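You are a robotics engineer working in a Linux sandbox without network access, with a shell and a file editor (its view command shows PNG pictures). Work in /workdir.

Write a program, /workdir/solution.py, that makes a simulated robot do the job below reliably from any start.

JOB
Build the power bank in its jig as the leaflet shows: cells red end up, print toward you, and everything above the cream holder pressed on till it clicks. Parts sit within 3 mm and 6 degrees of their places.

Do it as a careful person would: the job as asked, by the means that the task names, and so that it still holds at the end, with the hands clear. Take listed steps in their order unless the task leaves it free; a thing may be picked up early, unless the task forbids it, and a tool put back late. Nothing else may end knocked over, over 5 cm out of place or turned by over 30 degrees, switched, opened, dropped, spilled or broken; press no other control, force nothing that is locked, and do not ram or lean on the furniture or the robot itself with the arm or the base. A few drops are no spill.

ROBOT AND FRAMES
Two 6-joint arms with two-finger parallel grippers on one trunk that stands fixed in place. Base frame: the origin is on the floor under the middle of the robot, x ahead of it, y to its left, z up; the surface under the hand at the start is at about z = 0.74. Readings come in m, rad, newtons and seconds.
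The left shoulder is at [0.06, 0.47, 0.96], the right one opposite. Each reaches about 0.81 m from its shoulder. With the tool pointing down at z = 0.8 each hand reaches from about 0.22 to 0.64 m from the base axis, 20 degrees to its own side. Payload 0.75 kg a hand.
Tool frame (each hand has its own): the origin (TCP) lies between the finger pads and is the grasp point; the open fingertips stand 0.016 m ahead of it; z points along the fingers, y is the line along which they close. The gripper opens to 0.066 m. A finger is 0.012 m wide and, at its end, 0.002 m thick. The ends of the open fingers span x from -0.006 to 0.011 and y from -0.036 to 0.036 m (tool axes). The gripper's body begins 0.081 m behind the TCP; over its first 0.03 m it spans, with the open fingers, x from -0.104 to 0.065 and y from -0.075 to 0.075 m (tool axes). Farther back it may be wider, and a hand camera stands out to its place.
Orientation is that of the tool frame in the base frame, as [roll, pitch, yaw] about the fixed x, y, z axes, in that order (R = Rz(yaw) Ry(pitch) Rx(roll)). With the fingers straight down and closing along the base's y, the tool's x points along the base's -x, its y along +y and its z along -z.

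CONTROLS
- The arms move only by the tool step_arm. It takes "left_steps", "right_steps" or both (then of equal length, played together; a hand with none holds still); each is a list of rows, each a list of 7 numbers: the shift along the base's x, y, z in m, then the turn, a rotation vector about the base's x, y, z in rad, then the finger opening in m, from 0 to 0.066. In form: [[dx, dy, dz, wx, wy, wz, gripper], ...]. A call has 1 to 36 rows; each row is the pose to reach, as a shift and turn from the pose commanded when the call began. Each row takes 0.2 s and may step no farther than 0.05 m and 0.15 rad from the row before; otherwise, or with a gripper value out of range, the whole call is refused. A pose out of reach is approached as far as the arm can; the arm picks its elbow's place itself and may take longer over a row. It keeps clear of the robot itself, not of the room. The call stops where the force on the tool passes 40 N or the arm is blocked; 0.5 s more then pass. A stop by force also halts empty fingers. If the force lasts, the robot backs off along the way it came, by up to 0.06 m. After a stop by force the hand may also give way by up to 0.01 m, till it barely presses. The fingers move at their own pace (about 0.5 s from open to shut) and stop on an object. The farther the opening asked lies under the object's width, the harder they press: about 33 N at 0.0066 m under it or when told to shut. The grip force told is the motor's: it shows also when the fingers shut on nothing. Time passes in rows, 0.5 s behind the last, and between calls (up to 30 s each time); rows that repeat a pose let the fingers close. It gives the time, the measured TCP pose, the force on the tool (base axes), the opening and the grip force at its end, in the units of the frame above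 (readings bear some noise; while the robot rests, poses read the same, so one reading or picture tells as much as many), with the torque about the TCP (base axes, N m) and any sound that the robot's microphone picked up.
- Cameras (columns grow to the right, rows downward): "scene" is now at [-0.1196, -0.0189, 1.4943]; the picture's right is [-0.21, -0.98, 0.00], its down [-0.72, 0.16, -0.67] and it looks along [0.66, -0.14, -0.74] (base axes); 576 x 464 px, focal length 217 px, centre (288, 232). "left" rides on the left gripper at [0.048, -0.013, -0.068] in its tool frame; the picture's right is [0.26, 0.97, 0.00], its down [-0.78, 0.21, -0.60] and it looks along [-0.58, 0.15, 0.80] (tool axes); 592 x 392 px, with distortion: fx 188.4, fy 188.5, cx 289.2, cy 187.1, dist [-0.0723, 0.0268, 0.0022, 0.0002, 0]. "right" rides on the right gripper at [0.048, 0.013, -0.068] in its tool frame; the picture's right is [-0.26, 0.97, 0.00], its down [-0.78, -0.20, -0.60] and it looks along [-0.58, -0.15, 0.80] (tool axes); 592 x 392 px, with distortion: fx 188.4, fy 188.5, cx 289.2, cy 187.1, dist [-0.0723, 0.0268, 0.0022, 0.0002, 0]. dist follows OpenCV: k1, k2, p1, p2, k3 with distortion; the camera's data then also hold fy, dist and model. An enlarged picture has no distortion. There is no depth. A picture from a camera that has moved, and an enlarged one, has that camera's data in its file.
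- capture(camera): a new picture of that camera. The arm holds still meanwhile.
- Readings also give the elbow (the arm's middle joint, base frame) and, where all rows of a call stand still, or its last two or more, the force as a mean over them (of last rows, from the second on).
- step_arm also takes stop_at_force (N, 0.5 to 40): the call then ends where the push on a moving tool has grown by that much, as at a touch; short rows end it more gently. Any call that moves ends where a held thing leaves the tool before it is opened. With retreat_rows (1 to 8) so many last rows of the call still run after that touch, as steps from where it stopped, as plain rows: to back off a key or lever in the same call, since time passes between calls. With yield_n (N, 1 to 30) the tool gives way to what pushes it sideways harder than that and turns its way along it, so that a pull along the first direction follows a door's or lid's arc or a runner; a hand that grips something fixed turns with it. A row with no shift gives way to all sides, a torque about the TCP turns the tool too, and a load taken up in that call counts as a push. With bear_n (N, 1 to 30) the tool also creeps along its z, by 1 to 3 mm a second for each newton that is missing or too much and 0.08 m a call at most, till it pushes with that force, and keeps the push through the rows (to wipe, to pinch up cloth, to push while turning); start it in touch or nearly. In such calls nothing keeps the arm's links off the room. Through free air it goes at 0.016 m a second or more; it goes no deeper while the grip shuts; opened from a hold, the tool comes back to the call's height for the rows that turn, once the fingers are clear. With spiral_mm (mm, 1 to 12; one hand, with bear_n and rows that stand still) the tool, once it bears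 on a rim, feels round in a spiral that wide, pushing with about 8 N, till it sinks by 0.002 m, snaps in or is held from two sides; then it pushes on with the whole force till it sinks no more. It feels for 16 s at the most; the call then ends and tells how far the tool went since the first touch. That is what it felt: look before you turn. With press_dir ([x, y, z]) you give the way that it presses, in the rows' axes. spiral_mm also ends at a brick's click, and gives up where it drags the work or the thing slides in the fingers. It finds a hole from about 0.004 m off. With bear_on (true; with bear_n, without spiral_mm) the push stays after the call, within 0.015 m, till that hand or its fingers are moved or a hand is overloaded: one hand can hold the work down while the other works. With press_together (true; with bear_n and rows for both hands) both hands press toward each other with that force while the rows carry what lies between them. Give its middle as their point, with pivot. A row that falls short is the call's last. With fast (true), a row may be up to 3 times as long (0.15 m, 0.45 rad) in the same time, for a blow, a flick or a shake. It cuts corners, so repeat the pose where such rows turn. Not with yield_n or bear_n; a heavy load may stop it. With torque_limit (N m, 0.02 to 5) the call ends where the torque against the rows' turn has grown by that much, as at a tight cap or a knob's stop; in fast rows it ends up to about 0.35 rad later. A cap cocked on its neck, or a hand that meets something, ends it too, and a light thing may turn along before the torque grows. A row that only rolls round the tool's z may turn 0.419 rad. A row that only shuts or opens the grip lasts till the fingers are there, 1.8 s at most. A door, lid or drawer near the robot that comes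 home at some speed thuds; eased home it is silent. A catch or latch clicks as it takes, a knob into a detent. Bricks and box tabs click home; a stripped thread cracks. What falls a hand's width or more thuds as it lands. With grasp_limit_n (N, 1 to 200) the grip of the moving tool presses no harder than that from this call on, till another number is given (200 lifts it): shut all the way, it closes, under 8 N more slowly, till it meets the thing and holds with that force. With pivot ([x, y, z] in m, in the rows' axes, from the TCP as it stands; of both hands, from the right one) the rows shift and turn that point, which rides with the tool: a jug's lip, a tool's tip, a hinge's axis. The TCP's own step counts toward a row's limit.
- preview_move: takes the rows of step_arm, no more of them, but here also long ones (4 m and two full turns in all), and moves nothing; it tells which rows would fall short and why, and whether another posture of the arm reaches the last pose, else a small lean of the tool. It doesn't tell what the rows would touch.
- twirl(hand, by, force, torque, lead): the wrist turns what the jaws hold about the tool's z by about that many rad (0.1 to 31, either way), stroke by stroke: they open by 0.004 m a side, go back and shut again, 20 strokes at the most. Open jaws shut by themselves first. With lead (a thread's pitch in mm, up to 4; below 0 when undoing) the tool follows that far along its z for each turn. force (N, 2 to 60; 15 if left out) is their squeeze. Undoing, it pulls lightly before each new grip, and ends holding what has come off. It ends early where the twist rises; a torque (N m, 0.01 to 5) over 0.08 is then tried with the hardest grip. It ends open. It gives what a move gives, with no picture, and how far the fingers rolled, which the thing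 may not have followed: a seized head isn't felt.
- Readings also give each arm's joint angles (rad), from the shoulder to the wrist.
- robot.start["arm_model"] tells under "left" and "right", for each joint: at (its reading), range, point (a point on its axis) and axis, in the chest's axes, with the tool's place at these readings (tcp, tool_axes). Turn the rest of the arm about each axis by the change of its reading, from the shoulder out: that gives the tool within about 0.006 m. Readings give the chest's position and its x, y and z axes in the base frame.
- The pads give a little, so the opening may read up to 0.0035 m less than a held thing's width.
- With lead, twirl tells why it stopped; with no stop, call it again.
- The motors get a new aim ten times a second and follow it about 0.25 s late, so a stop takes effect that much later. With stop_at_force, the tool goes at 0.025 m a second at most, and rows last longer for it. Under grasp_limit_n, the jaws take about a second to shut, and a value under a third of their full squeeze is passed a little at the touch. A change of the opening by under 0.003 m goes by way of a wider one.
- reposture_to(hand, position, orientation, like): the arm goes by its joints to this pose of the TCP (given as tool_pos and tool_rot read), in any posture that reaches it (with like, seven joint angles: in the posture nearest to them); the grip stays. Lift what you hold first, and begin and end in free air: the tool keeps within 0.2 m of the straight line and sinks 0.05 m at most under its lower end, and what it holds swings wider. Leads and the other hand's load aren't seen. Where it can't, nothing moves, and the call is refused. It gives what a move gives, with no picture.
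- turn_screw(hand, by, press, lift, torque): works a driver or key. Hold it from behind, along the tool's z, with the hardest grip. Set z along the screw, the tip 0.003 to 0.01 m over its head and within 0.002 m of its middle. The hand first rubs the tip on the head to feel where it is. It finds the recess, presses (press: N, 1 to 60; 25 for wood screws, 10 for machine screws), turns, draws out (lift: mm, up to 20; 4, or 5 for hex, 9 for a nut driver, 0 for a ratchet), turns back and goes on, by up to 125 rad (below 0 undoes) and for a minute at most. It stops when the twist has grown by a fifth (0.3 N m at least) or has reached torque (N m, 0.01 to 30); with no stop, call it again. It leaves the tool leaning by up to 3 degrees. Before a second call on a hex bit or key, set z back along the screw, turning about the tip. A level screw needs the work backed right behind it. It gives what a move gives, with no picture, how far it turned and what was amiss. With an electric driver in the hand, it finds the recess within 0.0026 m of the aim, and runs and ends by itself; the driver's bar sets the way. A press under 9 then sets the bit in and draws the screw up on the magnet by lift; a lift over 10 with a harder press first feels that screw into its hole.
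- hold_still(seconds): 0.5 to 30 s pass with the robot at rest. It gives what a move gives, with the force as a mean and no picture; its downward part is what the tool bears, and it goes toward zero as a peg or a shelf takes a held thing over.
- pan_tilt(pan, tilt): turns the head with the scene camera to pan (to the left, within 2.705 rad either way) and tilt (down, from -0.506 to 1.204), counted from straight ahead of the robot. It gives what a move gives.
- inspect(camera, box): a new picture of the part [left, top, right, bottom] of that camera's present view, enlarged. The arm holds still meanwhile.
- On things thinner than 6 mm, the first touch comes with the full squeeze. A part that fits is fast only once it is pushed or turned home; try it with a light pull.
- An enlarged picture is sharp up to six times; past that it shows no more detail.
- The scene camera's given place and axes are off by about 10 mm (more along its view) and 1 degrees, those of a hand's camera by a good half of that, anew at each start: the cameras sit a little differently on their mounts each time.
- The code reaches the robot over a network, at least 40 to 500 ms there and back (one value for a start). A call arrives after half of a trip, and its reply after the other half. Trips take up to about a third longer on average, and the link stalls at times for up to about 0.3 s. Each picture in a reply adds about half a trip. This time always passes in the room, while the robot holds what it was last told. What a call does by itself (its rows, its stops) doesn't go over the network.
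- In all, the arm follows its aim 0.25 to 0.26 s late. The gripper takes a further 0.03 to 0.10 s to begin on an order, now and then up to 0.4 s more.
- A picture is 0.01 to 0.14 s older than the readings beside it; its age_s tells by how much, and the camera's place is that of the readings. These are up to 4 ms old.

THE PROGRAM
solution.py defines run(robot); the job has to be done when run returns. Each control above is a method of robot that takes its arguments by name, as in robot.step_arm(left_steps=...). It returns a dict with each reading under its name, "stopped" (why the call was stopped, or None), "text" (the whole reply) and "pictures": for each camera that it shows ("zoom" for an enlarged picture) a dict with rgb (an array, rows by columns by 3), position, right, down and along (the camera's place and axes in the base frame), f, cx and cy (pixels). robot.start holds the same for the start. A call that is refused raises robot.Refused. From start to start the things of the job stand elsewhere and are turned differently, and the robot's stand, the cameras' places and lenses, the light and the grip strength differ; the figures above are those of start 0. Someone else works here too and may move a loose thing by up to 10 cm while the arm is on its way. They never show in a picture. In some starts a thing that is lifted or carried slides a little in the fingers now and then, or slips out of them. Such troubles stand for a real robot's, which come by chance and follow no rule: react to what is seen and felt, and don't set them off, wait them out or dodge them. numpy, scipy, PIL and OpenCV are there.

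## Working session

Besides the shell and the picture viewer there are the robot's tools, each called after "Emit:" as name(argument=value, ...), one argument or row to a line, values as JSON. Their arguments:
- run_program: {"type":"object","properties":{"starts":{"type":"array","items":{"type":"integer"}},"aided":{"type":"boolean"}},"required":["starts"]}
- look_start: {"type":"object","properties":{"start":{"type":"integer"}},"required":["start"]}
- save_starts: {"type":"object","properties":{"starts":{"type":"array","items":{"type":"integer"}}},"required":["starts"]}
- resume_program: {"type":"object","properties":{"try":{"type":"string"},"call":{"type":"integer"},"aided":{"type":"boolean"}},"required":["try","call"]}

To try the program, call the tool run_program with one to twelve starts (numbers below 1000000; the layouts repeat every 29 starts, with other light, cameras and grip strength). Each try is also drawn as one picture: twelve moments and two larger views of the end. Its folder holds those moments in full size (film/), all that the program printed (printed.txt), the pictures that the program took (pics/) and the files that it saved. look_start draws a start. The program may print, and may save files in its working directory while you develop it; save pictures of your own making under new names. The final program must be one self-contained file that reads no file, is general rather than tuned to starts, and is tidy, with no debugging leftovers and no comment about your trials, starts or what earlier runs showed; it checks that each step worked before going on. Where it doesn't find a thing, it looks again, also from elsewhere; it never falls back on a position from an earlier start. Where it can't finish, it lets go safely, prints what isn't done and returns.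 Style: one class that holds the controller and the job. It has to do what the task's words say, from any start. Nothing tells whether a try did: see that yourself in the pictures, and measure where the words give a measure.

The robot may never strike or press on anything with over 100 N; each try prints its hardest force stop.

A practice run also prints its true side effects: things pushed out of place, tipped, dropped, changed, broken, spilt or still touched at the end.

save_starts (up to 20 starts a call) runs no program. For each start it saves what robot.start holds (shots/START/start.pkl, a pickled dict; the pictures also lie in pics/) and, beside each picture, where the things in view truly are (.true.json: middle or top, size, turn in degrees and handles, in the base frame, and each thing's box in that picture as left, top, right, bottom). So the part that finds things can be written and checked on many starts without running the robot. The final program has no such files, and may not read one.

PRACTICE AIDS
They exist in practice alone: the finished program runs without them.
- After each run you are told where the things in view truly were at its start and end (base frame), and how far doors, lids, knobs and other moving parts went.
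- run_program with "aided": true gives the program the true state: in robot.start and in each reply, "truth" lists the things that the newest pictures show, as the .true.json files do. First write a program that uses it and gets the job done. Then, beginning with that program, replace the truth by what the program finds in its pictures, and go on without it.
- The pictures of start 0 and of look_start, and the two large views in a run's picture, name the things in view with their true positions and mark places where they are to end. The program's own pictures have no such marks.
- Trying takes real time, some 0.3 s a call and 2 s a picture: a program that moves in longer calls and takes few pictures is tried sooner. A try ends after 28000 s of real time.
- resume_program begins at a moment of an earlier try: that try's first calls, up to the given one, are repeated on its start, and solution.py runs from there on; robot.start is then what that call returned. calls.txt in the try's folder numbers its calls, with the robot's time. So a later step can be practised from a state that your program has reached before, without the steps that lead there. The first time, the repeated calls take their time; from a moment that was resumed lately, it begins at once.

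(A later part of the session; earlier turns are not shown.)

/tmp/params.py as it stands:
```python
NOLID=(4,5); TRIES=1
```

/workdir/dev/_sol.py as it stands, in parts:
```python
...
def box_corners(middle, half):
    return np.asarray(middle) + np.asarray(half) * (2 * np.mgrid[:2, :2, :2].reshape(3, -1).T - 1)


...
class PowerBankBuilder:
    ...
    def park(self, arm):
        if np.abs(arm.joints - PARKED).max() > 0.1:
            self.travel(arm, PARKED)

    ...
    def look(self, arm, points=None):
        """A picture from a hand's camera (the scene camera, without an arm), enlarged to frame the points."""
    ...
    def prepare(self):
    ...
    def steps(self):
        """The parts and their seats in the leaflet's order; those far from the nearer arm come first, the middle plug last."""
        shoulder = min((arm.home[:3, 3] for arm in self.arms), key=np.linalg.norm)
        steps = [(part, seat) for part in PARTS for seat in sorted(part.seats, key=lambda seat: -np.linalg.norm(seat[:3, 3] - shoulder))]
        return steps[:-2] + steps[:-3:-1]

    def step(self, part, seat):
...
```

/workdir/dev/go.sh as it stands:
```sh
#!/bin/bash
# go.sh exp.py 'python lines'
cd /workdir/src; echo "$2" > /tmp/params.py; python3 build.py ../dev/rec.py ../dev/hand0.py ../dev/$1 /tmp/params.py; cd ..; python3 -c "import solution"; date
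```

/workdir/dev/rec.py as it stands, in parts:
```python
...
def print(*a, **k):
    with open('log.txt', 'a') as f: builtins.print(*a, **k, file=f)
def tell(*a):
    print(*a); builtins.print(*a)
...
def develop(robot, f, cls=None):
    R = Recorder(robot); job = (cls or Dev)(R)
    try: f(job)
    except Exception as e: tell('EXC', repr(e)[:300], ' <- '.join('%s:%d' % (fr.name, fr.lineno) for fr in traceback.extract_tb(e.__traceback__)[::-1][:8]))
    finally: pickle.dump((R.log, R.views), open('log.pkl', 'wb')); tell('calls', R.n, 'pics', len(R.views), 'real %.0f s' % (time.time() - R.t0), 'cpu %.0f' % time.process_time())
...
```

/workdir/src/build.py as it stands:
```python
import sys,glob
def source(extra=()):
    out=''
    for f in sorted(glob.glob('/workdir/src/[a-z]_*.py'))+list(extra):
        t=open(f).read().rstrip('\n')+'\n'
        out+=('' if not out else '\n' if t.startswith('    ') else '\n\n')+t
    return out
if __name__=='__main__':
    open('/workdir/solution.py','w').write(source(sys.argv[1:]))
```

```bash
cd /workdir/src; sed -n 62,125p f_job.py; cat g_plan.py
```

```text
                raise Snag("the %s slipped out of the fingers" % thing.part.name)
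        if halted or short:
            raise Snag("the %s arm %s" % (mover.name, "was stopped" if halted else "fell short"))
        return reply

    def other(self, arm):
        return self.arms[arm is self.arms[0]]

    def tool(self, arm, joints=None):
        """The tool's true pose in the station's frame."""
        return arm.base @ chain((arm.joints if joints is None else joints) + arm.bias)[0]

    def postures(self, arm, tools):
        return joint_solutions(inverse(arm.base) @ tools) - arm.bias

    def posture_near(self, arm, tools, joints):
        """Of the two postures for each tool pose, the one nearer to these joints."""
        both = self.postures(arm, tools)
        first = np.abs(both[..., 0, :] - joints).sum(-1) < np.abs(both[..., 1, :] - joints).sum(-1)
        return np.where(first[..., None], both[..., 0, :], both[..., 1, :])

    # ------------------------------------------------------------ moving

    def lead(self, arm, joints, ways):
        """How far the joints' aims must lead them so that they move these ways (-1 to 1)."""
        torques = weight_torques(joints)
        trim = np.where(ways > 0, arm.trim[1], arm.trim[0])
        return ways * (DRAG + LOADED_DRAG * np.abs(torques)) - SAG * torques + np.abs(ways) * trim

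    def play(self, arm, aims, width=None):
        """Plays joint aims as rows of step_arm; the fingers take up a new opening in the last row."""
        stops = np.vstack([arm.aim, aims])
        tools = chain(stops)[0]
        strides = np.linalg.norm(offset(tools[:-1], tools[1:]).reshape(-1, 2, 3), axis=2) / [0.04, 0.12]
        aims = np.vstack([np.linspace(a, b, int(stride.max()) + 2)[1:] for a, b, stride in zip(stops, stops[1:], strides)])
        while len(aims) > 36:
            self.play(arm, aims[:30])
            aims = aims[30:]
        rows = np.c_[offset(chain(arm.aim)[0], chain(aims)[0]), np.full(len(aims), arm.width)]
        arm.width = rows[-1, 6] = arm.width if width is None else float(np.clip(width, 0, WIDEST))
        return self.call("step_arm", arm, aims[-1], **{arm.name + "_steps": rows.tolist()})

    def grip(self, arm, width):
        self.play(arm, [arm.aim], width)

    def relax(self, arm, width=None):
        """Takes the strain off the joints, so that the arm neither creeps nor bears on anything."""
        arm.ways = np.zeros(6)
        self.play(arm, [arm.joints + self.lead(arm, arm.joints, arm.ways)] * (1 if width is None else 4), width)

    def swing(self, arm, joints, splits=2):
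        """Goes to a posture through free air, in shorter swings if the robot refuses a long one."""
        ways = np.sign(joints - arm.joints)
        aim = np.clip(joints + self.lead(arm, joints, 0.7 * ways), LOWEST + 0.005, HIGHEST - 0.005)
        tool = chain(aim)[0]
        try:
            self.call("reposture_to", arm, aim, hand=arm.name, position=(tool[:3, 3] + arm.shoulder).tolist(),
                      orientation=Rotation.from_matrix(tool[:3, :3]).as_euler("xyz").tolist(), like=np.insert(aim * arm.signs, 2, 0).tolist())
            arm.ways = ways
            arm.trim *= 0.5
        except self.robot.Refused:
            if splits:
                for stop in ((arm.joints + joints) / 2, joints):
                    self.swing(arm, stop, splits - 1)
    # ------------------------------------------------------------ planning grasps
    # A part gets from grasp to grasp by being set down on the table or by being handed over.
    # Costs stand for risk; they are infinite for what can't be done.

    def reach_costs(self, arm, *tools):
        """The cost of passing through these tool poses, for both wrist postures."""
        joints = self.postures(arm, np.array(tools))
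        room = np.where(np.abs(np.diff(joints, axis=0)).max((0, -1)) < 0.9, leeway(joints).min(0), 0)
        return np.where(room > 0.1, (0.3 / np.maximum(room, 0.1)) ** 2, np.inf)

    def pick_costs(self, arm, tools, widths, room, solids):
        """The cost of coming to these tool poses and of lifting from them, and the opening to come with."""
        back = tools @ pose(at=-RUN_IN * Z)
        costs = self.reach_costs(arm, back, tools, shifted(tools, LIFT * Z)).min(-1)
        ok = np.flatnonzero(np.isfinite(costs) & (carry(tools, PALM_SHAPE.corners.reshape(-1, 3))[..., 2].min(1) > TABLE))
        run_in = np.minimum(*[hand_gaps(tools[ok] @ pose(at=-by * Z), widths[ok] + 2 * SPARES[1], solids) for by in (0.015, RUN_IN)])
        ok, run_in = ok[run_in > -MM], run_in[run_in > -MM]
        openings = np.minimum(widths[ok] + 2 * SPARES[:, None], WIDEST)
        risks = np.array([gap_cost(np.minimum(hand_gaps(tools[ok], opening, solids), run_in)) + gap_cost(own[ok]) for opening, own in zip(openings, room)])
        total, best = np.full(len(tools), np.inf), widths.copy()
        total[ok], best[ok] = costs[ok] + risks.min(0), openings[risks.argmin(0), np.arange(len(ok))]
        return total, best

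    def pick_table(self, arm, part, poses, solids):
        """pick_costs for the part at each of these poses, each of its like turns and each grasp."""
        tools = (poses[:, None] @ part.turns)[:, :, None] @ part.grasps
        repeats = len(poses) * len(part.turns)
        costs, openings = self.pick_costs(arm, tools.reshape(-1, 4, 4), np.tile(part.widths, repeats), np.tile(part.room, repeats), solids)
        return costs.reshape(tools.shape[:3]), openings.reshape(tools.shape[:3])

    @staticmethod
    def slope(arm, part):
        """The turn that makes the far corner of the part's foot its lowest."""
        return np.cross(Z, np.r_[part.slopes * np.sign(-arm.base[:2, 3]), 0])

    def seat_costs(self, arm, part, seat, grasps, widths, solids):
        """The poses in which the part may enter its seat (turned alike, leaning), and their cost with each grasp."""
        goals = (seat @ LEANS[:, None] @ part.turns).reshape(-1, 4, 4)
        tools = (goals[:, None] @ grasps).reshape(-1, 4, 4)
        sloping = (nudged(goals, np.r_[(part.entries[0] + HOVER / 2) * Z, self.slope(arm, part)])[:, None] @ grasps).reshape(-1, 4, 4)
        costs = 3 * self.reach_costs(arm, shifted(tools, part.release / 2 * Z), sloping, shifted(sloping, -HOVER * Z)).min(-1)
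        ok = np.flatnonzero(np.isfinite(costs))
        openings, high = np.tile(widths, len(goals))[ok] + 2 * SPARES[0], shifted(tools[ok], part.release * Z)
        costs[ok] += gap_cost(np.minimum(*[hand_gaps(high @ pose(at=-by * Z), openings, solids) for by in (0, 0.012)]))
        costs[ok] += 0.15 * gap_cost(np.maximum(hand_gaps(tools[ok], openings, solids), 0)) + 1.5 * (1 - tools[ok, 2, 0])
        return goals, costs.reshape(len(goals), -1) + 40 * np.abs(goals[:, 1:2, 2])

    @staticmethod
    def pass_costs(part, grasps, widths, taken):
        """The cost of handing the part from these grasps to the part's grasp number taken, for each like turn."""
        tools = (inverse(part.turns @ part.grasps[taken])[:, None] @ grasps).reshape(-1, 4, 4)
        ok = np.flatnonzero(tools[:, 2, 2] < 0.35)
        taker = placed((fingers_shape(part.widths[taken] + 2 * SPARES[1]), EYE), (fingers_shape(part.widths[taken]), EYE), (PALM_SHAPE, EYE), (WRIST_SHAPE, EYE))
        costs = np.full(len(tools), np.inf)
        costs[ok] = 3 + 2 * gap_cost(np.minimum(*[hand_gaps(tools[ok], np.tile(widths, len(part.turns))[ok] + by, taker) for by in (0, 2 * SPARES[0])]) - MM)
        costs[ok] += 1 + tools[ok, 2, 2]
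        return costs.reshape(len(part.turns), -1)

    def free_spot(self, part, arm=None):
        """A place on the table as far as may be from all things: between the arms, or out of the way before one of them."""
        spots = np.array([(x, y, 0) for x in np.arange(-0.12, 0.121, 0.02) for y in np.arange(-0.35, -0.245, 0.02)])
        spots[:, 0] += 0.3 * self.midline + 0.7 * arm.base[0, 3] if arm else self.midline
        things = np.array([carry(m, body.middle) for body, m in self.lying()] + [Z + Y])
        sizes = np.array([body.size.max() / 2 for body, _ in self.lying()] + [0])
        clear = (np.linalg.norm(spots[:, None, :2] - things[:, :2], axis=2) - sizes).min(1) - part.size.max() / 2
        reach = np.max([np.linalg.norm(spots[:, :2] - each.base[:2, 3], axis=1) for each in ([arm] if arm else self.arms)], 0)
        return spots[np.argmax(np.minimum(clear, 0.04) + 0.3 * np.minimum(clear, 0.14) - 0.5 * np.maximum(reach, 0.53) - 0.1 * np.abs(spots[:, 1] + 0.3))]

    @staticmethod
    def resting_places(part, spot, attitudes=None):
        """The part's poses on the table at a spot, in its safe attitudes unless others are given."""
        places = part.rests if attitudes is None else attitudes
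        at = spot - carry(places, part.middle)
        at[:, 2] = TABLE - carry(places, part.points)[..., 2].min(1)
        return shifted(places, at)

    def rest_costs(self, arm, places, solids):
        """The poses from which the held thing may be let go onto these places, and their costs."""
        goals = (places[:, None] @ arm.held.part.turns).reshape(-1, 4, 4)
        tips = FINGER_SKIN[:, :3] + arm.grip_width / 2 * Y
        drops = np.maximum(TABLE - carry(goals @ arm.grasp, np.vstack([tips, tips * [1, -1, 1]]))[..., 2].min(1), 0)
        goals, n = shifted(goals, np.outer(drops, Z)), len(goals)
        costs = self.pick_costs(arm, shifted(goals @ arm.grasp, MM * Z), np.full(n, arm.grip_width), np.tile(SPARES[:, None], n), solids)[0]
        return goals, costs + 2 * drops / MM

    def chart(self, thing, seat):
        """For each hand and grasp, what it still costs to get the thing to the seat."""
        part, solids = thing.part, self.obstacles(thing)
        places = self.resting_places(part, self.free_spot(part))
        rest = np.array([self.pick_table(arm, part, places, solids)[0].min(1) for arm in self.arms])
        values = np.array([self.seat_costs(arm, part, seat, part.grasps, part.widths, solids)[1].min(0) for arm in self.arms]) + part.costs
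        for _ in range(3):
            from_rest = 3 + (rest + values[:, None]).min((0, 2))
            better = (rest + from_rest[:, None]).min(1)
            for giver in (0, 1):
                for taken in cheapest(values[1 - giver]):
                    if taken not in part.passes:
                        part.passes[taken] = self.pass_costs(part, part.grasps, part.widths, taken).min(0)
                    better[giver] = np.minimum(better[giver], part.passes[taken] + values[1 - giver, taken])
            values = np.minimum(values, better + part.costs)
        return Record(seat=seat, solids=solids, values=values, places=places, from_rest=3 + (rest + values[:, None]).min((0, 2)))

    def eased_costs(self, arm, thing, grasps, rise, twist):
        """pick_costs for a hand that is raised, and turned so that its fingers turn the thing as they close; with its poses."""
        part, tools, solids = thing.part, shifted(thing.pose @ grasps, rise * Z), self.obstacles(thing)
        widths, room = np.tile(part.widths, len(part.turns)), np.tile(part.room, len(part.turns))
        pivots = carry(tools, PAD)
        swings = shifted(pose(turn(twist * Z)), pivots - pivots @ turn(twist * Z).T)
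        if twist:
            widths = widths / np.cos(twist) + 0.012 * np.tan(abs(twist))
            costs, openings = self.pick_costs(arm, swings @ tools, widths, np.tile(SPARES[:, None], len(tools)), self.obstacles())
            costs += 12 * (widths > 0.5 * part.size.max())
            for i in np.flatnonzero(np.isfinite(costs)):
                costs[i] += gap_cost(distances(carry(swings[i] @ thing.pose, part.points) + 4 * MM * Z, solids).min())
        else:
            costs, openings = self.pick_costs(arm, tools, widths, room, solids)
        costs[(np.abs(tools[:, 2, 1]) > 0.3) & bool(rise or twist)] = np.inf
        return costs, openings, inverse(thing.pose) @ tools, inverse(thing.pose) @ swings @ tools

    def best_pick(self, thing, values):
        """The cheapest way to take up a thing that lies somewhere, given what each hand and grasp still cost after it."""
        part, best = thing.part, Record(cost=np.inf)
        grasps = (part.turns[:, None] @ part.grasps).reshape(-1, 4, 4)
        for rise, twist, cost in EASINGS:
            for arm, value in zip(self.arms, values):
                if best.cost > value.min() + cost + 1 and not (twist and part.turns is ROUND):
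                    costs, openings, held, aims = self.eased_costs(arm, thing, grasps, rise, twist)
                    costs += cost + np.tile(value, len(part.turns)) + self.random.uniform(0, thing.mishaps, costs.shape)
                    i = costs.argmin()
                    if costs[i] < best.cost:
                        best = Record(cost=costs[i], arm=arm, grasp=held[i], aim=aims[i], width=part.widths[i % len(part.widths)], opening=openings[i])
        return best

    def best_rake(self, thing):
        """The hand and the first and last tool poses of a stroke in which the shut fingertips draw a thing nearer."""
        part, solids, best = thing.part, self.obstacles(thing), Record(cost=np.inf)
        points = carry(thing.pose, part.points)
        along, tilt, way, roll, length = np.mgrid[-0.4:0.41:0.2, 25:56:5, -30:31:15, 0:181:180, 0.03:0.091:0.02].reshape(5, -1)
        for arm in self.arms:
            hooks = carry(thing.pose, part.middle + np.outer(along, X) * part.size[0] * (part.size[0] > 0.05))
            way_out = np.arctan2(*(hooks - arm.base[:3, 3]).T[1::-1]) + way * DEG
            ahead = turn(np.outer(way_out, Z))[..., 0]
            starts = hooks + 0.02 * ahead
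            ends = starts - (length[:, None] + 0.01) * ahead
            starts[:, 2] = ends[:, 2] = points[:, 2].min() + 4 * MM
            first, last = (fingertip_poses(spots, way_out, tilt * DEG, roll * DEG)[0] for spots in (starts, ends))
            costs = self.reach_costs(arm, shifted(first, 0.025 * Z), first, last).min(-1) + 0.1 * tilt + 0.02 * np.abs(way) - 100 * length - 5 * np.abs(along)
            for i in cheapest(costs, 200):
                gap = hand_gaps(shifted(first[i], np.linspace(0, ends[i] - starts[i], 6)), 0, solids).min()
                follow = np.exp(-np.linalg.norm(points - hooks[i], axis=1) ** 2 / 0.06 ** 2)[:, None] * length[i] * -ahead[i]
                costs[i] += gap_cost(gap) + gap_cost(min(distances(points + share * follow + 4 * MM * Z, solids).min() for share in (0.5, 1)))
                if costs[i] < best.cost:
                    best = Record(cost=costs[i], arm=arm, first=first[i], last=last[i])
        return best

    def best_move(self, arm, chart):
        """What best to do next with the thing that the arm holds: seat it, set it down or hand it over."""
        part, grasp, width = arm.held.part, arm.grasp[None], np.array([arm.grip_width])
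        goals, costs = self.seat_costs(arm, part, chart.seat, grasp, width, chart.solids)
        options = [Record(cost=costs.min(), action="seat", goal=goals[costs.argmin()])]
        goals, costs = self.rest_costs(arm, chart.places, chart.solids)
        costs += chart.from_rest.repeat(len(part.turns))
        options.append(Record(cost=costs.min(), action="rest", goal=goals[costs.argmin()]))
        values = chart.values[int(arm is self.arms[0])]
        for taken in cheapest(values, 60):
            costs = self.pass_costs(part, grasp, width, taken)[:, 0] + values[taken] + self.random.uniform(0, arm.held.mishaps)
            taking = part.turns[costs.argmin()] @ part.grasps[taken]
            options.append(Record(cost=costs.min(), action="pass", grasp=taking, aim=taking, width=part.widths[taken],
                                  opening=min(part.widths[taken] + 2 * SPARES[1], WIDEST)))
        for option in sorted(options, key=lambda option: option.cost)[:12]:
            if option.action == "pass":
                option.goal = self.meeting(arm, option.grasp)
            if np.isfinite(option.cost) and option.goal is not None:
                return option
        raise Snag("there is no way on with the %s" % part.name)

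    def meeting(self, giver, grasp):
        """A pose of the held thing, low over the table, at which both hands can hold it; None if there is none."""
        part, taker, solids = giver.held.part, self.other(giver), self.obstacles()
        poses = pose(Rotation.random(6000, rng=self.random).as_matrix())
        spots = self.free_spot(part) + self.random.uniform([-0.02, -0.03, 0.05], [0.02, 0.03, 0.24], (len(poses), 3))
        poses, costs = shifted(poses, spots - carry(poses, part.middle)), 12 * spots[:, 2]
        for arm, g in ((giver, giver.grasp), (taker, grasp)):
            tools = poses @ g
            joints = np.nan_to_num(self.postures(arm, tools))
            costs += (self.reach_costs(arm, tools, tools @ pose(at=-RUN_IN * Z)) + 0.08 * np.abs(joints - arm.joints).sum(-1)).min(-1)
            costs += 2 * np.maximum(tools[:, 2, 2], 0) + np.maximum(tools[:, 0, 2] * arm.signs[0], -0.3)
            costs[carry(tools, PALM_SHAPE.corners.reshape(-1, 3))[..., 2].min(1) < TABLE + 0.015] = np.inf
        best = poses[cheapest(costs, 250)]
        if len(best):
            gaps = np.min([hand_gaps(best @ g @ pose(at=-by * Z), WIDEST, solids) for g in (giver.grasp, grasp) for by in (0, RUN_IN)]
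                          + [distances(carry(best, part.points), solids).min(1)], 0)
            return next(iter(best[gaps > 0.015]), None)
        return None
```

```bash
cd /workdir/src; cat h_handle.py
```

```text
    # ------------------------------------------------------------ handling parts

    def come_to(self, arm, *tools):
        """Travels to the first of some tool poses, in the posture that serves best for all of them."""
        joints = self.postures(arm, tools[0])
        costs = self.reach_costs(arm, *tools) + 0.1 * np.nan_to_num(np.abs(joints - arm.joints).sum(1))
        if not np.isfinite(costs.min()):
            raise Snag("out of the %s arm's reach" % arm.name)
        self.travel(arm, joints[costs.argmin()])

    def clear_above(self, arm, tool, joints, least=0.0):
        """The lowest pose straight over a tool pose at which the hand and its load are clear of all things."""
        tools = shifted(tool, np.outer(np.arange(least, 0.125, 0.005), Z))
        joints = self.posture_near(arm, tools, joints)
        reached = np.minimum.accumulate(leeway(joints)) > 0.05
        return tools[np.where(reached, np.minimum(self.arm_gaps(arm, np.nan_to_num(joints), self.obstacles()), 0.018), -1).argmax()]

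    def come_over(self, arm, *tools):
        """Like come_to, but the last stretch between other things leads straight down."""
        above = self.clear_above(arm, tools[0], self.postures(arm, tools[0])[self.reach_costs(arm, *tools).argmin()])
        self.come_to(arm, above, *tools)
        if above[2, 3] > tools[0][2, 3]:
            self.glide(arm, tools[0], 6 * MM)

    def rise(self, arm, least):
        self.glide(arm, self.clear_above(arm, self.tool(arm), arm.joints, least))

    def find_in_hand(self, arm, twist=0.0):
        """Measures how the held thing sits between the fingers, which may have failed to twist it."""
        thing, tool = arm.held, self.tool(arm)
        cover = turned(spread([1.5 * MM, 0.4 * MM, 1.5 * MM], [0.05, 0.06, 0.03]), tool[:3, :3]) + spread(0.01 * twist, 0.7 * twist * Z)
        cover = about(cover, thing.pose, carry(tool, PAD))
        pic = self.look_at(arm, thing)
        found = locate(thing.part.shape, thing.pose, pic, cover)
        self.trace("in hand", found, thing.pose, tool)  #D
        if found.match > 0.4:
            self.put(thing, found.pose)
            self.face(thing, pic)
        return found

    def grasp(self, arm, thing, pick, doubt):
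        """Comes up to a thing, takes aim by the hand's camera and closes the fingers on it."""
        body, back = thing.part.shape, pose(at=-RUN_IN * Z)
        grasp, width, opening = pick.aim, pick.width, pick.opening
        self.grip(arm, opening)
        self.come_to(arm, thing.pose @ grasp @ back, thing.pose @ grasp, shifted(thing.pose @ grasp, LIFT * Z))
        anchor, cover = thing.pose, about(doubt, thing.pose, carry(thing.pose, thing.part.middle))
        found = locate(body, anchor, self.look_at(arm, thing), cover, 3000)
        self.trace("far", found, anchor)  #D
        if found.match < 0.5:
            raise Snag("the %s is not where it was" % thing.part.name)
        self.put(thing, found.pose)
        near = pose(at=-0.016 * Z)
        self.glide(arm, thing.pose @ grasp @ near)
        found = locate(body, thing.pose, self.look_at(arm, thing), found.cover + spread(0.3 * MM, 0.005))
        self.trace("near", found, thing.pose)  #D
        self.put(thing, found.pose)
        self.settle(arm, thing.pose @ grasp @ near, 1.8 * MM, tries=2)
        self.glide(arm, thing.pose @ grasp, 4 * MM)
        self.settle(arm, thing.pose @ grasp, 1.4 * MM)
        self.trace("at", None, thing.pose @ grasp, self.tool(arm))  #D
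        self.grip(arm, 0)
        print("   opening %.1f for %.1f" % (arm.opening / MM, width / MM))  #D
        if not width - max(4.5 * MM, 0.1 * width) < arm.opening < max(width + 2.5 * MM, opening - 2 * SPARES[2]):
            self.let_go(arm, opening)
            raise Snag("the fingers missed the %s" % thing.part.name)
        tool, aimed = self.tool(arm), thing.pose @ grasp
        centred = shifted(aimed @ inverse(pick.grasp), tool[:3, 1] * (tool[:3, 1] @ (tool[:3, 3] - aimed[:3, 3])))
        arm.held, arm.grasp, arm.grip_width = thing, inverse(centred) @ tool, width

    def let_go(self, arm, opening, away=RUN_IN):
        """Opens the fingers and draws them back."""
        tool, arm.held = self.tool(arm), None
        self.relax(arm, opening)
        self.glide(arm, tool @ pose(at=-away * Z))

    def pick_up(self, thing, pick):
        self.park(self.other(pick.arm))
        self.grasp(pick.arm, thing, pick, spread(2.5 * MM, 0.04))
        self.rise(pick.arm, LIFT)
        self.find_in_hand(pick.arm, np.linalg.norm(offset(pick.aim, pick.grasp)[3:]))

    def set_down(self, arm, goal):
        thing, tool = arm.held, goal @ arm.grasp
        self.come_to(arm, shifted(tool, 0.025 * Z), tool)
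        self.glide(arm, shifted(tool, 5 * MM * Z))
        self.settle(arm, shifted(tool, 5 * MM * Z), 2.5 * MM, tries=2)
        self.glide(arm, shifted(tool, -3 * MM * Z), 2 * MM, learn=False)
        self.trace("down", None, goal, thing.pose)  #D
        at = shifted(goal, (thing.pose[:3, 3] - goal[:3, 3]) * [1, 1, 0])
        self.let_go(arm, arm.grip_width + 2 * SPARES[2])
        thing.pose = at

    def rest(self, arm, aside=False):
        """Sets the held thing down in the safest way that there is."""
        part, solids = arm.held.part, self.obstacles()
        for attitudes in (part.rests, part.attitudes):
            for spot in (self.free_spot(part, each) for each in ((arm, None) if aside else (None, arm))):
                goals, costs = self.rest_costs(arm, self.resting_places(part, spot, attitudes), solids)
                if np.isfinite(costs.min()):
                    return self.set_down(arm, goals[costs.argmin()])
        raise Snag("there is no place to set down the %s" % part.name)

    def rake(self, thing, stroke):
        """Draws a thing nearer with the shut fingertips."""
        arm = stroke.arm
        self.park(self.other(arm))
        self.grip(arm, 0)
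        self.come_over(arm, shifted(stroke.first, 0.025 * Z), stroke.first)
        found = locate(thing.part.shape, thing.pose, self.look_at(arm, thing), spread(2.5 * MM, 0.03))
        step = carry(found.pose, thing.part.middle) - carry(thing.pose, thing.part.middle)
        self.trace("rake", found, thing.pose)  #D
        self.forget(thing)
        self.glide(arm, shifted(stroke.first, step), 4 * MM)
        self.settle(arm, shifted(stroke.first, step), 1.5 * MM)
        self.glide(arm, shifted(stroke.last, step), 4 * MM, learn=False)
        self.glide(arm, shifted(self.tool(arm), 0.04 * Z))

    def make_way(self, thing, seat, cost):
        """Sets aside a loose thing that makes another one hard to take or to seat; tells whether there was one."""
        ends = np.array([thing.pose[:3, 3], seat[:3, 3]])
        reaches = [(np.linalg.norm(each.pose[:3, 3] - ends, axis=1).min() - 2 * each.part.size.max(), each) for each in self.loose() if each is not thing]
        for _, blocker in sorted((pair for pair in reaches if pair[0] < 0.04), key=lambda pair: pair[0])[:4]:
            self.forget(blocker)
            eased = self.best_pick(thing, self.chart(thing, seat).values).cost
            self.things.append(blocker)
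            if eased < cost - 10:
                part, solids = blocker.part, self.obstacles(blocker)
                values = [self.pick_table(arm, part, self.resting_places(part, self.free_spot(part, arm)), solids)[0].min((0, 1)) for arm in self.arms]
                pick = self.best_pick(blocker, values + part.costs)
                print("  blocker", part.name, "%.1f -> %.1f, %.1f" % (cost, eased, pick.cost))  #D
                if pick.cost < cost - eased:
                    self.pick_up(blocker, pick)
                    self.rest(pick.arm, aside=True)
                    return True
        return False

    def hand_over(self, giver, pick):
        thing, taker = giver.held, self.other(giver)
        tool = pick.goal @ giver.grasp
        self.come_to(giver, tool, tool @ pose(at=-RUN_IN * Z))
        self.relax(giver)
        self.find_in_hand(giver)
        self.grasp(taker, thing, pick, spread(2.5 * MM, 0.03))
        giver.held = None
        self.let_go(giver, giver.grip_width + 2 * SPARES[1], 0.06)
        self.find_in_hand(taker)
        self.park(giver)

    def fetch(self, thing, seat):
        """Gets a thing into a hand in such a way that it can be seated; tells the hand and the pose to aim for."""
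        chart = self.chart(thing, seat)
        print("  chart", chart.values.min(1).round(1))  #D
        for _ in range(8):
            arm = next((arm for arm in self.arms if arm.held), None)
            if arm is None:
                pick = self.best_pick(thing, chart.values)
                print("  pick", round(pick.cost, 1), *([pick.arm.name, carry(pick.grasp, PAD) * 1e3, pick.width] if pick.cost < 1e9 else []))  #D
                if pick.cost > AWKWARD and self.make_way(thing, seat, pick.cost):
                    chart = self.chart(thing, seat)
                    continue
                stroke = self.best_rake(thing) if pick.cost > chart.values.min() + AWKWARD else Record(cost=np.inf)
                if stroke.cost < pick.cost - AWKWARD:
                    self.rake(thing, stroke)
                    raise Snag("the %s lay too far off and has been drawn nearer" % thing.part.name)
                if not np.isfinite(pick.cost):
                    raise Snag("there is no way to take the %s" % thing.part.name)
                self.pick_up(thing, pick)
                continue
            move = self.best_move(arm, chart)
            print("  move", arm.name, move.action, round(move.cost, 1))  #D
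            if move.action == "seat":
                return arm, move.goal
            if move.action == "rest":
                self.set_down(arm, move.goal)
            else:
                self.hand_over(arm, move)
        raise Snag("the %s does not get into a fit grasp" % thing.part.name)

    # ------------------------------------------------------------ seating parts

    def stack(self, but=None):
        return joined((BASE, EYE), *[(thing.part.shape, thing.pose) for thing in self.things if thing.seated and thing is not but])

    def watch(self, arm, target):
        """Sets a free hand's camera to look at a place on the jig from the side."""
        solids = self.obstacles(arm=arm)
        joints = np.vstack([self.vantages(arm, target, distance, (55 * DEG, 75 * DEG)) for distance in (0.17, 0.21, 0.26)])
        eyes = (self.tool(arm, joints) @ arm.eye)[:, :3, 3]
        upright = (self.tool(arm, joints) @ arm.eye)[:, 2, 1]
        costs = 20 * np.linalg.norm(eyes - target, axis=1) + 0.15 * np.abs(joints - arm.joints).sum(1) + upright + 2 * unit(eyes - target)[:, 0] * -arm.signs[0]
        joints = joints[np.argsort(costs)[:80]]
        free = self.arm_gaps(arm, joints, solids) > 0.014
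        if free.any():
            self.travel(arm, joints[free.argmax()])
            self.relax(arm)

    def register(self, arm, thing, seat):
        """A picture of a thing at its seat, by which the arm's frame is also set right against the stack."""
        frame = np.vstack([carry(seat, thing.part.points), seat[:3, 3] + 0.035 * np.array([X, -X, Y, -Y])])
        pic = self.look_at(arm, thing, frame)
        hiders, pic.blockers = pic.blockers, placed(*pic.hands, (thing.part.shape, thing.pose)).planes
        cover = about(spread(1.2 * MM, 0.005), EYE, seat[:3, 3])
        found = locate(self.stack(thing), EYE, pic, cover)
        self.trace("stack " + arm.name, found, EYE, None, seat[:3, 3])  #D
        if found.match > 0.4:
            arm.base, pic.pose, cover = inverse(found.pose) @ arm.base, inverse(found.pose) @ pic.pose, found.cover
            if arm.held:
                thing.pose = inverse(found.pose) @ thing.pose
        pic.blockers, pic.cover = hiders, cover + about(spread(0.1 * MM, 0.001), EYE, seat[:3, 3])
        return pic

    def measure(self, arms, thing, seat, cover):
        """Measures a thing against the stack with the hands' cameras; tells how well the best picture matches."""
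        best = 0
        for arm in arms:
            pic = self.register(arm, thing, seat)
            found = locate(thing.part.shape, thing.pose, pic, cover)
            self.trace("  thing", found, thing.pose)  #D
            best = max(best, found.match)
            if found.match > 0.45:
                self.put(thing, found.pose)
                cover = found.cover
        return best

    @staticmethod
    def bearings(arm):
        """The level directions outward from an arm to the jig, and across."""
        outward = unit(-arm.base[:3, 3] * [1, 1, 0])
        return np.array([outward, np.cross(Z, outward)])

    def tool_over(self, arm, goal, height, aside=(0, 0), sloping=1.0):
        """The tool's pose that has the held thing so high over its goal, and aside along the arm's bearings."""
        return nudged(goal, np.r_[aside @ self.bearings(arm) + height * Z, sloping * self.slope(arm, arm.held.part)]) @ arm.grasp

    def foot(self, arm, goal):
        """How far aside of its goal and how high over it the held thing is."""
        step = arm.held.pose[:3, 3] - goal[:3, 3]
        return self.bearings(arm) @ step, step[2]

    def clicked(self, thing):
        return bool(thing.part.presses) and not self.owed

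    def slide(self, arm, goal, entry, floor, aside):
        """Lands the held thing short of an opening, far corner first, and slides it outward till it drops in.

        Tells whether it went in, and the places that it swept."""
        thing = arm.held
        ready = self.tool_over(arm, goal, entry + 5 * MM, aside - [SHORT, 0])
        self.glide(arm, ready, 4 * MM)
        miss = self.settle(arm, ready, [0.8 * MM, 0.8 * MM, 3 * MM], inverse(arm.grasp)[:3, 3], 3, thing.part.size.max())
        before = self.foot(arm, goal)
        tools = [self.tool_over(arm, goal, entry - down * MM, [aside[0] - short * SHORT, before[0][1]], sloping) for down, short, sloping in STROKE]
        reply = self.follow(arm, self.posture_near(arm, np.array(tools), arm.joints), learn=False)
        at, height = self.foot(arm, goal)
        print("   peck", self.robot.n, (aside * 1e3).round(1), round(miss, 1), (np.r_[before] * 1e3).round(1), (np.r_[at, height] * 1e3).round(1), (offset(goal, thing.pose)[3:] * 1e3).round(), reply[arm.name + "_force"])  #D
        if floor < height < entry - 2.5 * MM and not self.clicked(thing):
            reply = self.glide(arm, self.tool_over(arm, goal, floor or -1.5 * MM, at / 2, 0), 2.5 * MM, learn=False)
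            height = self.foot(arm, goal)[1]
            print("   sunk", (np.r_[self.foot(arm, goal)] * 1e3).round(1), (offset(goal, arm.held.pose)[3:] * 1e3).round(), reply[arm.name + "_force"])  #D
        if self.clicked(thing) or height < min(max(floor + 4 * MM, entry - 7 * MM), max(entry - 2.5 * MM, floor)):
            return True, None
        self.glide(arm, self.tool_over(arm, goal, entry + 9 * MM, at), 5 * MM, learn=False)
        return False, np.linspace(before[0], at, 7)

    def jab(self, arm, goal, entry, floor, aside):
        """Lands the held thing right on a tight opening and bears down on it; tells the same as slide."""
        thing, foot = arm.held, inverse(arm.grasp)[:3, 3]
        way_down = arm.base[:3, :3] @ jacobian(arm.joints, foot)[:3, 1]
        ready = shifted(self.tool_over(arm, goal, entry, aside), way_down / way_down[2] * 3.5 * MM)
        self.glide(arm, ready, 4 * MM)
        miss = self.settle(arm, ready, [0.45 * MM, 0.45 * MM, 2.5 * MM], foot, 5, thing.part.size.max())
        before = self.foot(arm, goal)
        for _ in range(2):
            if self.foot(arm, goal)[1] > entry + 1.2 * MM:
                self.dip(arm, self.foot(arm, goal)[1] - entry + 1.5 * MM)
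        landed, touching, give = self.foot(arm, goal), arm.aim, self.give(arm, foot)
        print("   jab", self.robot.n, (aside * 1e3).round(1), round(miss, 1), (np.r_[before] * 1e3).round(1), (np.r_[landed] * 1e3).round(1), (offset(goal, thing.pose)[3:] * 1e3).round())  #D
        for force in (4, 7, 10, 14):
            reply = self.play(arm, [touching + give * (force - less) for less in (3, 2, 1, 0)])
            at, height = self.foot(arm, goal)
            print("    F", force, (np.r_[at, height] * 1e3).round(1), (offset(goal, thing.pose)[3:] * 1e3).round(), reply[arm.name + "_force"])  #D
            entered = self.clicked(thing) or height < entry - 1.8 * MM
            if self.clicked(thing) or entered and height < floor or not entered and force > 4:
                break
        if not entered:
            self.relax(arm)
            self.dip(arm, -5 * MM)
        return entered, np.linspace(landed[0], at, 3)

    def enter(self, arm, goal, seat, entry, floor):
        """Leads the held thing past a rim and down to a height, trying the likeliest places first."""
        thing, tight = arm.held, arm.held.part is PLUG
        spots = np.mgrid[-4:4.1:0.25, -3:3.1:0.25].reshape(2, -1).T * MM
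        chances = 1 / (1 + np.square(spots / MM).sum(1)) ** 2
        viewers = [arm]
        for attempt in range(12):
            if attempt == (0 if tight else 3):
                self.watch(self.other(arm), seat[:3, 3] + (entry + 0.01) * Z)
                viewers.append(self.other(arm))
            if attempt in (0, 1, 3, 6, 9):
                self.measure(viewers, thing, seat, about(spread(0.8 * MM, 0.015), thing.pose, carry(self.tool(arm), PAD)))
            entered, tried = (self.jab if tight else self.slide)(arm, goal, entry, floor, spots[chances.argmax()])
            if entered:
                return
            chances *= 1 - 0.7 * np.exp(-np.square((spots - tried[:, None]) / (0.8 * MM)).sum(2).min(0))
        raise Snag("the %s does not enter its seat" % thing.part.name)

    def insert(self, arm, goal, seat):
        """Leads the held thing into its seat as far as there is room for the fingers, and lets it go."""
        part, opening = arm.held.part, arm.grip_width + 2 * SPARES[0]
        heights = np.linspace(0, part.release, 9)
        gaps = hand_gaps(np.array([self.tool_over(arm, goal, height, sloping=0) for height in heights]), opening, self.obstacles())
        lowest = heights[np.argmax(gaps > min(0.5 * MM, gaps.max() - 0.1 * MM))]
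        print("   lowest", lowest, (gaps * 1e3).round(1))  #D
        self.come_over(arm, self.tool_over(arm, goal, part.entries[0] + HOVER), self.tool_over(arm, goal, part.release / 2, sloping=0))
        for entry, floor in zip(part.entries, [*part.entries[1:] + HOVER, lowest]):
            self.enter(arm, goal, seat, entry, floor)
        self.let_go(arm, arm.opening + 3.3 * MM if gaps.max() < MM else opening, 0.03)

    def press(self, arm, point, least, most):
        """Presses down on a point with the shut fingertips, ever harder, till no click is owed or the force is at its most."""
        tilt, way, roll = np.mgrid[25:66:8, -40:41:10, 0:360:90].reshape(3, -1) * DEG
        tools, tips = fingertip_poses(point, way + np.arctan2(*(point - arm.base[:3, 3])[1::-1]), tilt, roll)
        costs = self.reach_costs(arm, shifted(tools, 0.015 * Z), shifted(tools, -4 * MM * Z)).min(-1) + 2 * tilt + 0.3 * (1 - np.cos(roll))
        costs += gap_cost(hand_gaps(shifted(tools, 4 * MM * Z), 0, self.obstacles(arm=arm)))
        if not np.isfinite(costs.min()):
            return
        tool, tip = tools[costs.argmin()], tips[costs.argmin()]
        self.rise(arm, 0.015)
        self.grip(arm, 0)
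        self.come_to(arm, shifted(tool, 0.015 * Z), tool)
        self.glide(arm, shifted(tool, 5 * MM * Z), 4 * MM)
        self.settle(arm, shifted(tool, 5 * MM * Z), [MM, MM, 2.5 * MM], tip)
        self.glide(arm, shifted(tool, -4 * MM * Z), 3 * MM, learn=False)
        print("   press tilt %.0f roll %.0f touch" % (tilt[costs.argmin()] / DEG, roll[costs.argmin()] / DEG), ((carry(self.tool(arm), tip) - point) * 1e3).round(1))  #D
        touching, give = arm.aim, self.give(arm, tip)
        for force in range(3, max(least, most) + 1, 3):
            if self.owed or force <= least:
                reply = self.play(arm, [touching + give * (force - 1.5), touching + give * force])
                print("    F", force, ((carry(self.tool(arm), tip) - point) * 1e3).round(1), reply[arm.name + "_force"])  #D
        self.play(arm, np.linspace(arm.aim, touching, 4)[1:])
        self.glide(arm, shifted(self.tool(arm), 0.02 * Z), learn=False)

    @staticmethod
    def seat_near(thing, seat):
        """The seat, turned as the thing is."""
        like = seat @ thing.part.turns
        return like[np.linalg.norm(offset(like, thing.pose)[:, 3:], axis=1).argmin()]

    def inspect_seat(self, arm, thing, seat):
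        """Makes sure that a thing that was let go lies in its seat, and tells how high over it."""
        part, seat = thing.part, self.seat_near(thing, seat)
        guess = shifted(seat, np.clip(thing.pose[2, 3] - seat[2, 3], 0, 0.006) / 2 * Z * (not self.clicked(thing)))
        for viewer in (arm, self.other(arm)):
            if viewer is not arm:
                self.watch(viewer, carry(seat, part.middle))
            thing.pose = guess
            match = self.measure((viewer,), thing, seat, spread([0.7 * MM, 0.7 * MM, 3 * MM], 0.03))
            step = offset(seat, thing.pose)
            print("   seated %.2f" % match, (step * 1e3).round(1))  #D
            if match > 0.45 and np.linalg.norm(step[:2]) < 2.5 * MM and step[2] < part.release + 1.5 * MM and np.linalg.norm(step[3:5]) < 8 * DEG or self.clicked(thing):
                return step[2]
        raise Snag("the %s is not in its seat" % part.name)
```

```bash
cd /workdir/src; cat i_survey.py j_job.py; cat ../dev/hand0.py
```

```text
    # ------------------------------------------------------------ finding the parts

    def balance(self, pic):
        """Learns a camera's colour cast from the mat in a picture."""
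        points = np.insert(np.mgrid[-0.39:0.39:0.01, -0.2:0.1:0.01].reshape(2, -1).T, 2, 0, axis=1)
        pixels = project(pic, points)[0]
        seen = in_view(pic, pixels)
        seen[seen] = ~hidden(points[seen], pic.pose[:3, 3], np.vstack([pic.blockers, placed((FIXTURES, EYE)).planes]))
        if seen.any():
            self.mat_colours[pic.name] = np.vstack([self.mat_colours.get(pic.name, np.zeros((0, 3))), lookup(pic.smooth, pixels[seen])])

    def explain(self, pic, but=None):
        """Tells a picture what is known to be in it, but for one thing."""
        known = self.lying(but) + [(BASE, EYE)]
        pic.gain = np.float32(MAT_COLOUR / np.median(self.mat_colours.get(pic.name, [MAT_COLOUR]), axis=0))
        pic.blockers = np.vstack([placed(*pic.hands, *known).planes, placed((FIXTURES, EYE)).planes])
        pic.cover = about(spread(1.5 * MM, 0.003), EYE, -0.1 * Y)
        pic.expected[:] = 0
        expect(pic, MAT, EYE)
        pic.expected |= np.uint16(2) * (cv2.erode(pic.expected, np.ones((13, 13))) == 0)
        for body, m in known + [(FIXTURES, EYE)]:
            expect(pic, body, m)
        for body, m in pic.hands + [(WALLS, EYE), (PLATFORM, self.room)]:
            expect(pic, body, m, True)
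        return pic

    def overview(self):
        """Pictures of the whole table from the scene camera."""
        for arm in self.arms:
            self.park(arm)
        return [self.look(None, box_corners((self.midline + x, -0.13, 0.01), (0.2, 0.27, 0.02))) for x in (-0.34, 0, 0.34)]

    def peer(self, points, facing=Z, but=None, sights=None):
        """A near picture of some points, if may be from the side that they face, by a hand that stays high over the table."""
        middle, options = points.mean(0), []
        hiders, solids = placed(*self.lying(but), (BASE, EYE)).planes, self.obstacles()
        nearest = max(0.19, 1.1 * np.ptp(points, axis=0).max())
        for arm in self.arms:
            joints = np.vstack([self.vantages(arm, middle, nearest + more, (0, 65 * DEG), 700) for more in (0, 0.04, 0.09, 0.16)])
            tools = self.tool(arm, joints)
            eyes = (tools @ arm.eye)[:, :3, 3]
            costs = 12 * np.linalg.norm(eyes - middle, axis=1) - 5 * unit(eyes - middle) @ facing + 0.2 * np.abs(joints - arm.joints).sum(1)
            best = cheapest(np.where(carry(tools, SKIN[::4, :3])[..., 2].min(1) > 0.105, costs, np.inf), 60)
            best = best[self.arm_gaps(arm, joints[best], solids) > 0.015] if len(best) else best
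            options += [(costs[i] + 6 * hidden(points if sights is None else sights, eyes[i], hiders).mean(), arm, joints[i]) for i in best]
        if not options:
            raise Snag("no camera gets near enough")
        _, arm, joints = min(options, key=lambda option: option[0])
        self.park(self.other(arm))
        self.travel(arm, joints)
        return self.look(arm, points)

    def loose(self, part=None):
        return [thing for thing in self.things if not thing.seated and part in (None, thing.part)]

    def missing(self):
        return [part for part in PARTS if sum(thing.part is part for thing in self.things) < len(part.seats)]

    def forget(self, thing):
        self.things = [each for each in self.things if each is not thing]

    def recognise(self, pics, more=()):
        """Looks in some pictures for the missing parts, with more pictures to bear them out.

        It adds those that it is sure of to the things, and tells the doubtful ones, the likeliest first."""
        grids, doubts, views = [], [], [self.explain(pic) for pic in (*pics, *more)]
        for pic in pics:
            pixels = np.moveaxis(np.mgrid[1:pic.size[1] - 1:2, 1:pic.size[0] - 1:2][::-1], 0, -1).astype(float)
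            spots = ray_to_level(pic, pixels, 0.01)
            near = ((spots[..., :2] > AREA[0]) & (spots[..., :2] < AREA[1])).all(-1)
            grids.append(Record(pic=pic, pixels=pixels, spots=spots, near=near, like=likeness(pic.smooth[1:-1:2, 1:-1:2] * pic.gain)))
        for colour in ("slate", "cream", "teal", "red", "green", "black", "orange", "white"):
            kinds, tried = [part for part in PARTS if part.colour == colour], []
            size = min(part.size.max() for part in kinds)
            least = np.inf if len(kinds) > 1 else 1.25
            while len(tried) < 3 + 4 * (least == np.inf) and any(part.colour == colour for part in self.missing()):
                strength, first, pixel, spot = max((blob(grid, colour, size, tried) for grid in grids), key=lambda seed: seed[0])
                if strength < 0.07:
                    break
                seeing = [first] + [pic for pic in views if pic is not first and in_view(pic, project(pic, spot)[0], -20)][:2]
                found = max((identify(part, seeing, pixel) for part in kinds), key=lambda each: each.score)
                print("    ", first.name, colour, "%.2f" % strength, (spot * 1e3).round(), "%.2f" % found.score, found.part.name if found.score else "")  #D
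                if found.score < least:
                    tried.append(spot)
                    doubts.append(found)
                    continue
                self.things.append(found)
                for pic in views:
                    expect(pic, found.part.shape, found.pose)
                    pic.blockers = np.vstack([pic.blockers, placed((found.part.shape, found.pose)).planes])
        return sorted((doubt for doubt in doubts if doubt.score > 0.5), key=lambda doubt: -doubt.score)

    def scrutinise(self, guess, scene):
        """What a guess turns out to be from near by, and the picture that shows it."""
        part, middle = guess.part, carry(guess.pose, guess.part.middle)
        pic = self.peer(box_corners(middle, part.size.max() / 2 + np.array([0.02, 0.02, 0])), unit(Z - 0.5 * unit(middle * [1, 1, 0] + 0.6 * Y)), guess)
        views = [self.explain(each, guess) for each in [pic] + scene if in_view(each, project(each, middle)[0], 10)][:2]
        options = [identify(kind, views, project(views[0], middle)[0]) for kind in PARTS if kind.colour == part.colour and views]
        return max([judge(part, guess.pose, views, spread(3 * MM, 0.06))] + options, key=lambda each: each.score), pic

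    def clear_up(self, doubts, scene):
        """Takes a near look at doubtful things while parts of their colour are missing."""
        for guess in doubts:
            if any(part.colour == guess.part.colour for part in self.missing()) and self.is_vacant(guess):
                found = self.scrutinise(guess, scene)[0]
                print("   doubt", guess.part.name, "%.2f" % guess.score, (guess.pose[:3, 3] * 1e3).round(), found.part.name, "%.2f" % found.score)  #D
                if found.score > (1.1 if found.part.colour == "white" else 0.85) and self.is_vacant(found):
                    self.things.append(found)

    def is_vacant(self, guess):
        """Whether no known thing lies where a guess has its middle."""
        return distances(carry(guess.pose, guess.part.middle), placed(*self.lying())) > 0.3 * min(guess.part.size.min(), 0.02)

    def check_things(self, pics):
        """Forgets the loose things that the pictures no longer show where they were."""
        for thing in self.loose():
            middle = carry(thing.pose, thing.part.middle)
            views = [self.explain(pic, thing) for pic in pics if in_view(pic, project(pic, middle)[0], 10)][:1]
            check = judge(thing.part, thing.pose, views, spread(MM, 0.02))
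            if check.seen > 0.4 and check.score < 0.6:
                print("   gone", thing.part.name, "%.2f" % check.score)  #D
                self.forget(thing)

    def search_for(self, part, scene):
        """Goes over the table with the hands' cameras till a part is found, first where the scene camera does not see."""
        spots = np.insert(np.mgrid[-0.52:0.53:0.02, -0.38:0.15:0.02].reshape(2, -1).T, 2, 0.005, axis=1)
        solids = placed(*self.lying(), (BASE, EYE), (FIXTURES, EYE))
        spots = spots[distances(spots, solids) > 2 * MM]
        wanted = 1.0 + 20 * hidden(spots, scene[0].pose[:3, 3], np.vstack([solids.planes, scene[0].blockers]))
        near = np.abs(spots[:, None] - spots).max(2) < 0.105
        for _ in range(30):
            if self.loose(part) or not wanted.any():
                break
            best = ((near @ wanted) * (wanted > 0)).argmax()
            group = near[best] & (wanted >= wanted[near[best]].max())
            try:
                pic = self.peer(np.vstack([spots[group] + side * 0.02 for side in (-X - Y, X + Y)]), sights=spots[group])
                self.clear_up([guess for guess in self.recognise([pic], scene) if guess.part.colour == part.colour], scene)
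                wanted[in_view(pic, project(pic, spots)[0], 10) & ~hidden(spots, pic.pose[:3, 3], pic.blockers) & near[best]] = 0
            except Snag:
                wanted[group] = 0
            wanted[best] = 0
            wanted[group] //= 4

    def survey(self, part):
        """Brings the knowledge of the loose things up to date, and searches hard for a part that is needed now."""
        for looks_left in (2, 1, 0):
            scene = self.overview()
            self.check_things(scene)
            if not looks_left or not self.missing() or len(self.things) >= self.most_found and self.loose(part):
                break
            self.clear_up(self.recognise(scene), scene)
        self.search_for(part, scene)
        self.most_found = len(self.things)
        return scene

    def examine(self, thing, scene):
        """Makes sure from near by how a thing lies."""
        part, middle = thing.part, carry(thing.pose, thing.part.middle)
        found, pic = self.scrutinise(thing, scene)
        print("   examined", part.name, "%.2f" % found.score, (offset(thing.pose, found.pose) * 1e3).round(1), "tilt %.0f" % (np.arccos(found.pose[2, 2]) / DEG))  #D
        if found.score < 0.75 or found.part is not part:
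            self.forget(thing)
            raise Snag("the %s is not where it was" % part.name)
        thing.pose, thing.cover, thing.faced = found.pose, found.cover, False
        self.face(thing, pic)
        if part is SHELL:
            for m in sorted((thing.pose, thing.pose @ HALF_TURN), key=lambda m: m[:3, 1] @ unit(middle - self.arms[int(middle[0] < self.midline)].base[:3, 3]), reverse=True):
                if not thing.faced:
                    self.face(thing, self.explain(self.peer(carry(m, box_corners((0, -0.038, 0.05), (0.04, 0, 0.025))), -m[:3, 1], thing), thing))

    def face(self, thing, pic):
        """Tells a thing's pose from its twin that has the same outline, if the picture shows which is which."""
        right = faces_right(thing.part, thing.pose, pic) if thing.part.twin is not None and not thing.faced else None
        if right is not None:
            thing.faced = True
            self.put(thing, thing.pose if right else thing.pose @ thing.part.twin)
    # ------------------------------------------------------------ the job

    def secure(self, arm, thing, seat):
        """Makes sure that a thing lies in its seat, and presses it home till it clicks; also any that came loose."""
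        self.inspect_seat(arm, thing, seat)
        for most in (12, 18, 24):
            earlier = [each for each in self.things[::-1] if each.seated and self.popped]
            for each in [thing] + earlier:
                for point in each.part.presses:
                    if self.owed:
                        self.press(arm, carry(each.pose, np.array(point) * MM), each.part.firm, most)
                        self.inspect_seat(arm, thing, seat)
        if self.owed:
            self.faults.append("no click was heard from the " + thing.part.name)
        thing.pose, thing.seated = self.seat_near(thing, seat), True

    def mount(self, part, seat):
        """Finds a part, brings it to its seat and makes it fast there."""
        scene = self.survey(part)
        things = self.loose(part)
        if not things:
            raise Snag("no %s is to be seen" % part.name)
        if len(things) > 1:
            chart = self.chart(things[0], seat)
            things.sort(key=lambda thing: self.best_pick(thing, chart.values).cost + 2 * thing.mishaps)
        thing = things[0]
        self.examine(thing, scene)
        arm, goal = self.fetch(thing, seat)
        thing.mishaps += 1
        self.insert(arm, goal, seat)
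        self.secure(arm, thing, seat)

    def free_hands(self):
        """Sets down what a hand still holds."""
        for arm in sorted(self.arms, key=lambda arm: arm.held is not None):
            for _ in range(3):
                try:
                    self.rise(arm, 0.02)
                    if arm.held:
                        self.rest(arm)
                    self.park(arm)
                    break
                except Snag as snag:
                    print("Snag: %s." % snag)

    def steps(self):
        """The parts and their seats in the leaflet's order; those far from the nearer arm come first, the middle plug last."""
        shoulder = min((arm.home[:3, 3] for arm in self.arms), key=np.linalg.norm)
        steps = [(part, seat) for part in PARTS for seat in sorted(part.seats, key=lambda seat: -np.linalg.norm(seat[:3, 3] - shoulder))]
        return steps[:-2] + steps[:-3:-1]

    def step(self, part, seat):
        self.owed, self.popped = int(bool(part.presses)), False
        for _ in range(TRIES):
            try:
                self.mount(part, seat)
                return True
            except Snag as snag:
                print("Snag: %s." % snag)
                self.free_hands()
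            finally:
                for arm in self.arms:
                    arm.base = arm.home
        return False
def new_thing(part, m): return Record(part=part, pose=m, mishaps=0, seated=False)
def rough0(job):
    def at(part, x, y, z, yaw, rest=UPRIGHT):
        m = pose(turn(Z * np.pi / 2), (-0.065, -0.6225, -0.748)) @ pose(turn(Z * yaw * DEG), (x, y, z)) @ rest
        return new_thing(part, m @ pose(at=-part.middle))
    T = [at(CELL, *c, 0) for c in ((.448,.295,.7805),(.448,.243,.7805),(.448,.191,.7805),(.374,.163,.7725),(.546,.315,.7805),(.513,.243,.7805),(.513,.191,.7805),(.513,.139,.7805))]
    T += [at(HOLDER,.653,.305,.762,123), at(RAIL,.599,.088,.7605,-146), at(RAIL,.41,.046,.754,97,ON_FRONT), at(BOARD,.5,.022,.7605,-90), at(DISPLAY,.501,-.138,.756,88),
          at(SHELL,.594,-.244,.792,44), at(LID,.376,-.318,.755,83), at(BUTTON,.453,-.2,.755,0), at(PLUG,.575,-.335,.758,0), at(PLUG,.535,.07,.758,0), at(PLUG,.33,-.17,.7445,0,ON_FRONT)]
    return T
```

```bash
cd /workdir/dev; cat > x9.py <<'EOF'
START = int(os.getcwd().split('start')[-1]) if 'start' in os.getcwd() else -1
def exp(job):
    skip = PLAN.get(START, SKIP)
    job.prepare()
    report, failed = [], 0
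    for part, seat in job.steps():
        if part.name in skip: continue
        n = job.robot.n
        print('==', part.name, (seat[:3, 3] * 1e3).round(), 'call', n, 'real %.0f' % (time.time() - job.robot.t0))
        ok = job.step(part, seat)
        report.append('%s%s:%d' % (part.name, '' if ok else '-FAILED', job.robot.n - n))
        failed += not ok
        if failed > 1 or job.robot.n > LIMIT: break
    tell(' '.join(report), job.faults)
    for arm in job.arms: job.park(arm)
    job.look(None, box_corners((0, 0, .05), (.08, .05, .06)))
def run(robot): develop(robot, exp)
EOF
./go.sh x9.py "SKIP=('cell',); LIMIT=750; PLAN={s: ('board','display','shell','lid','button','plug') for s in (0,1,2,4,5,7)}"
```

```text
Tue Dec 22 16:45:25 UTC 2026
```

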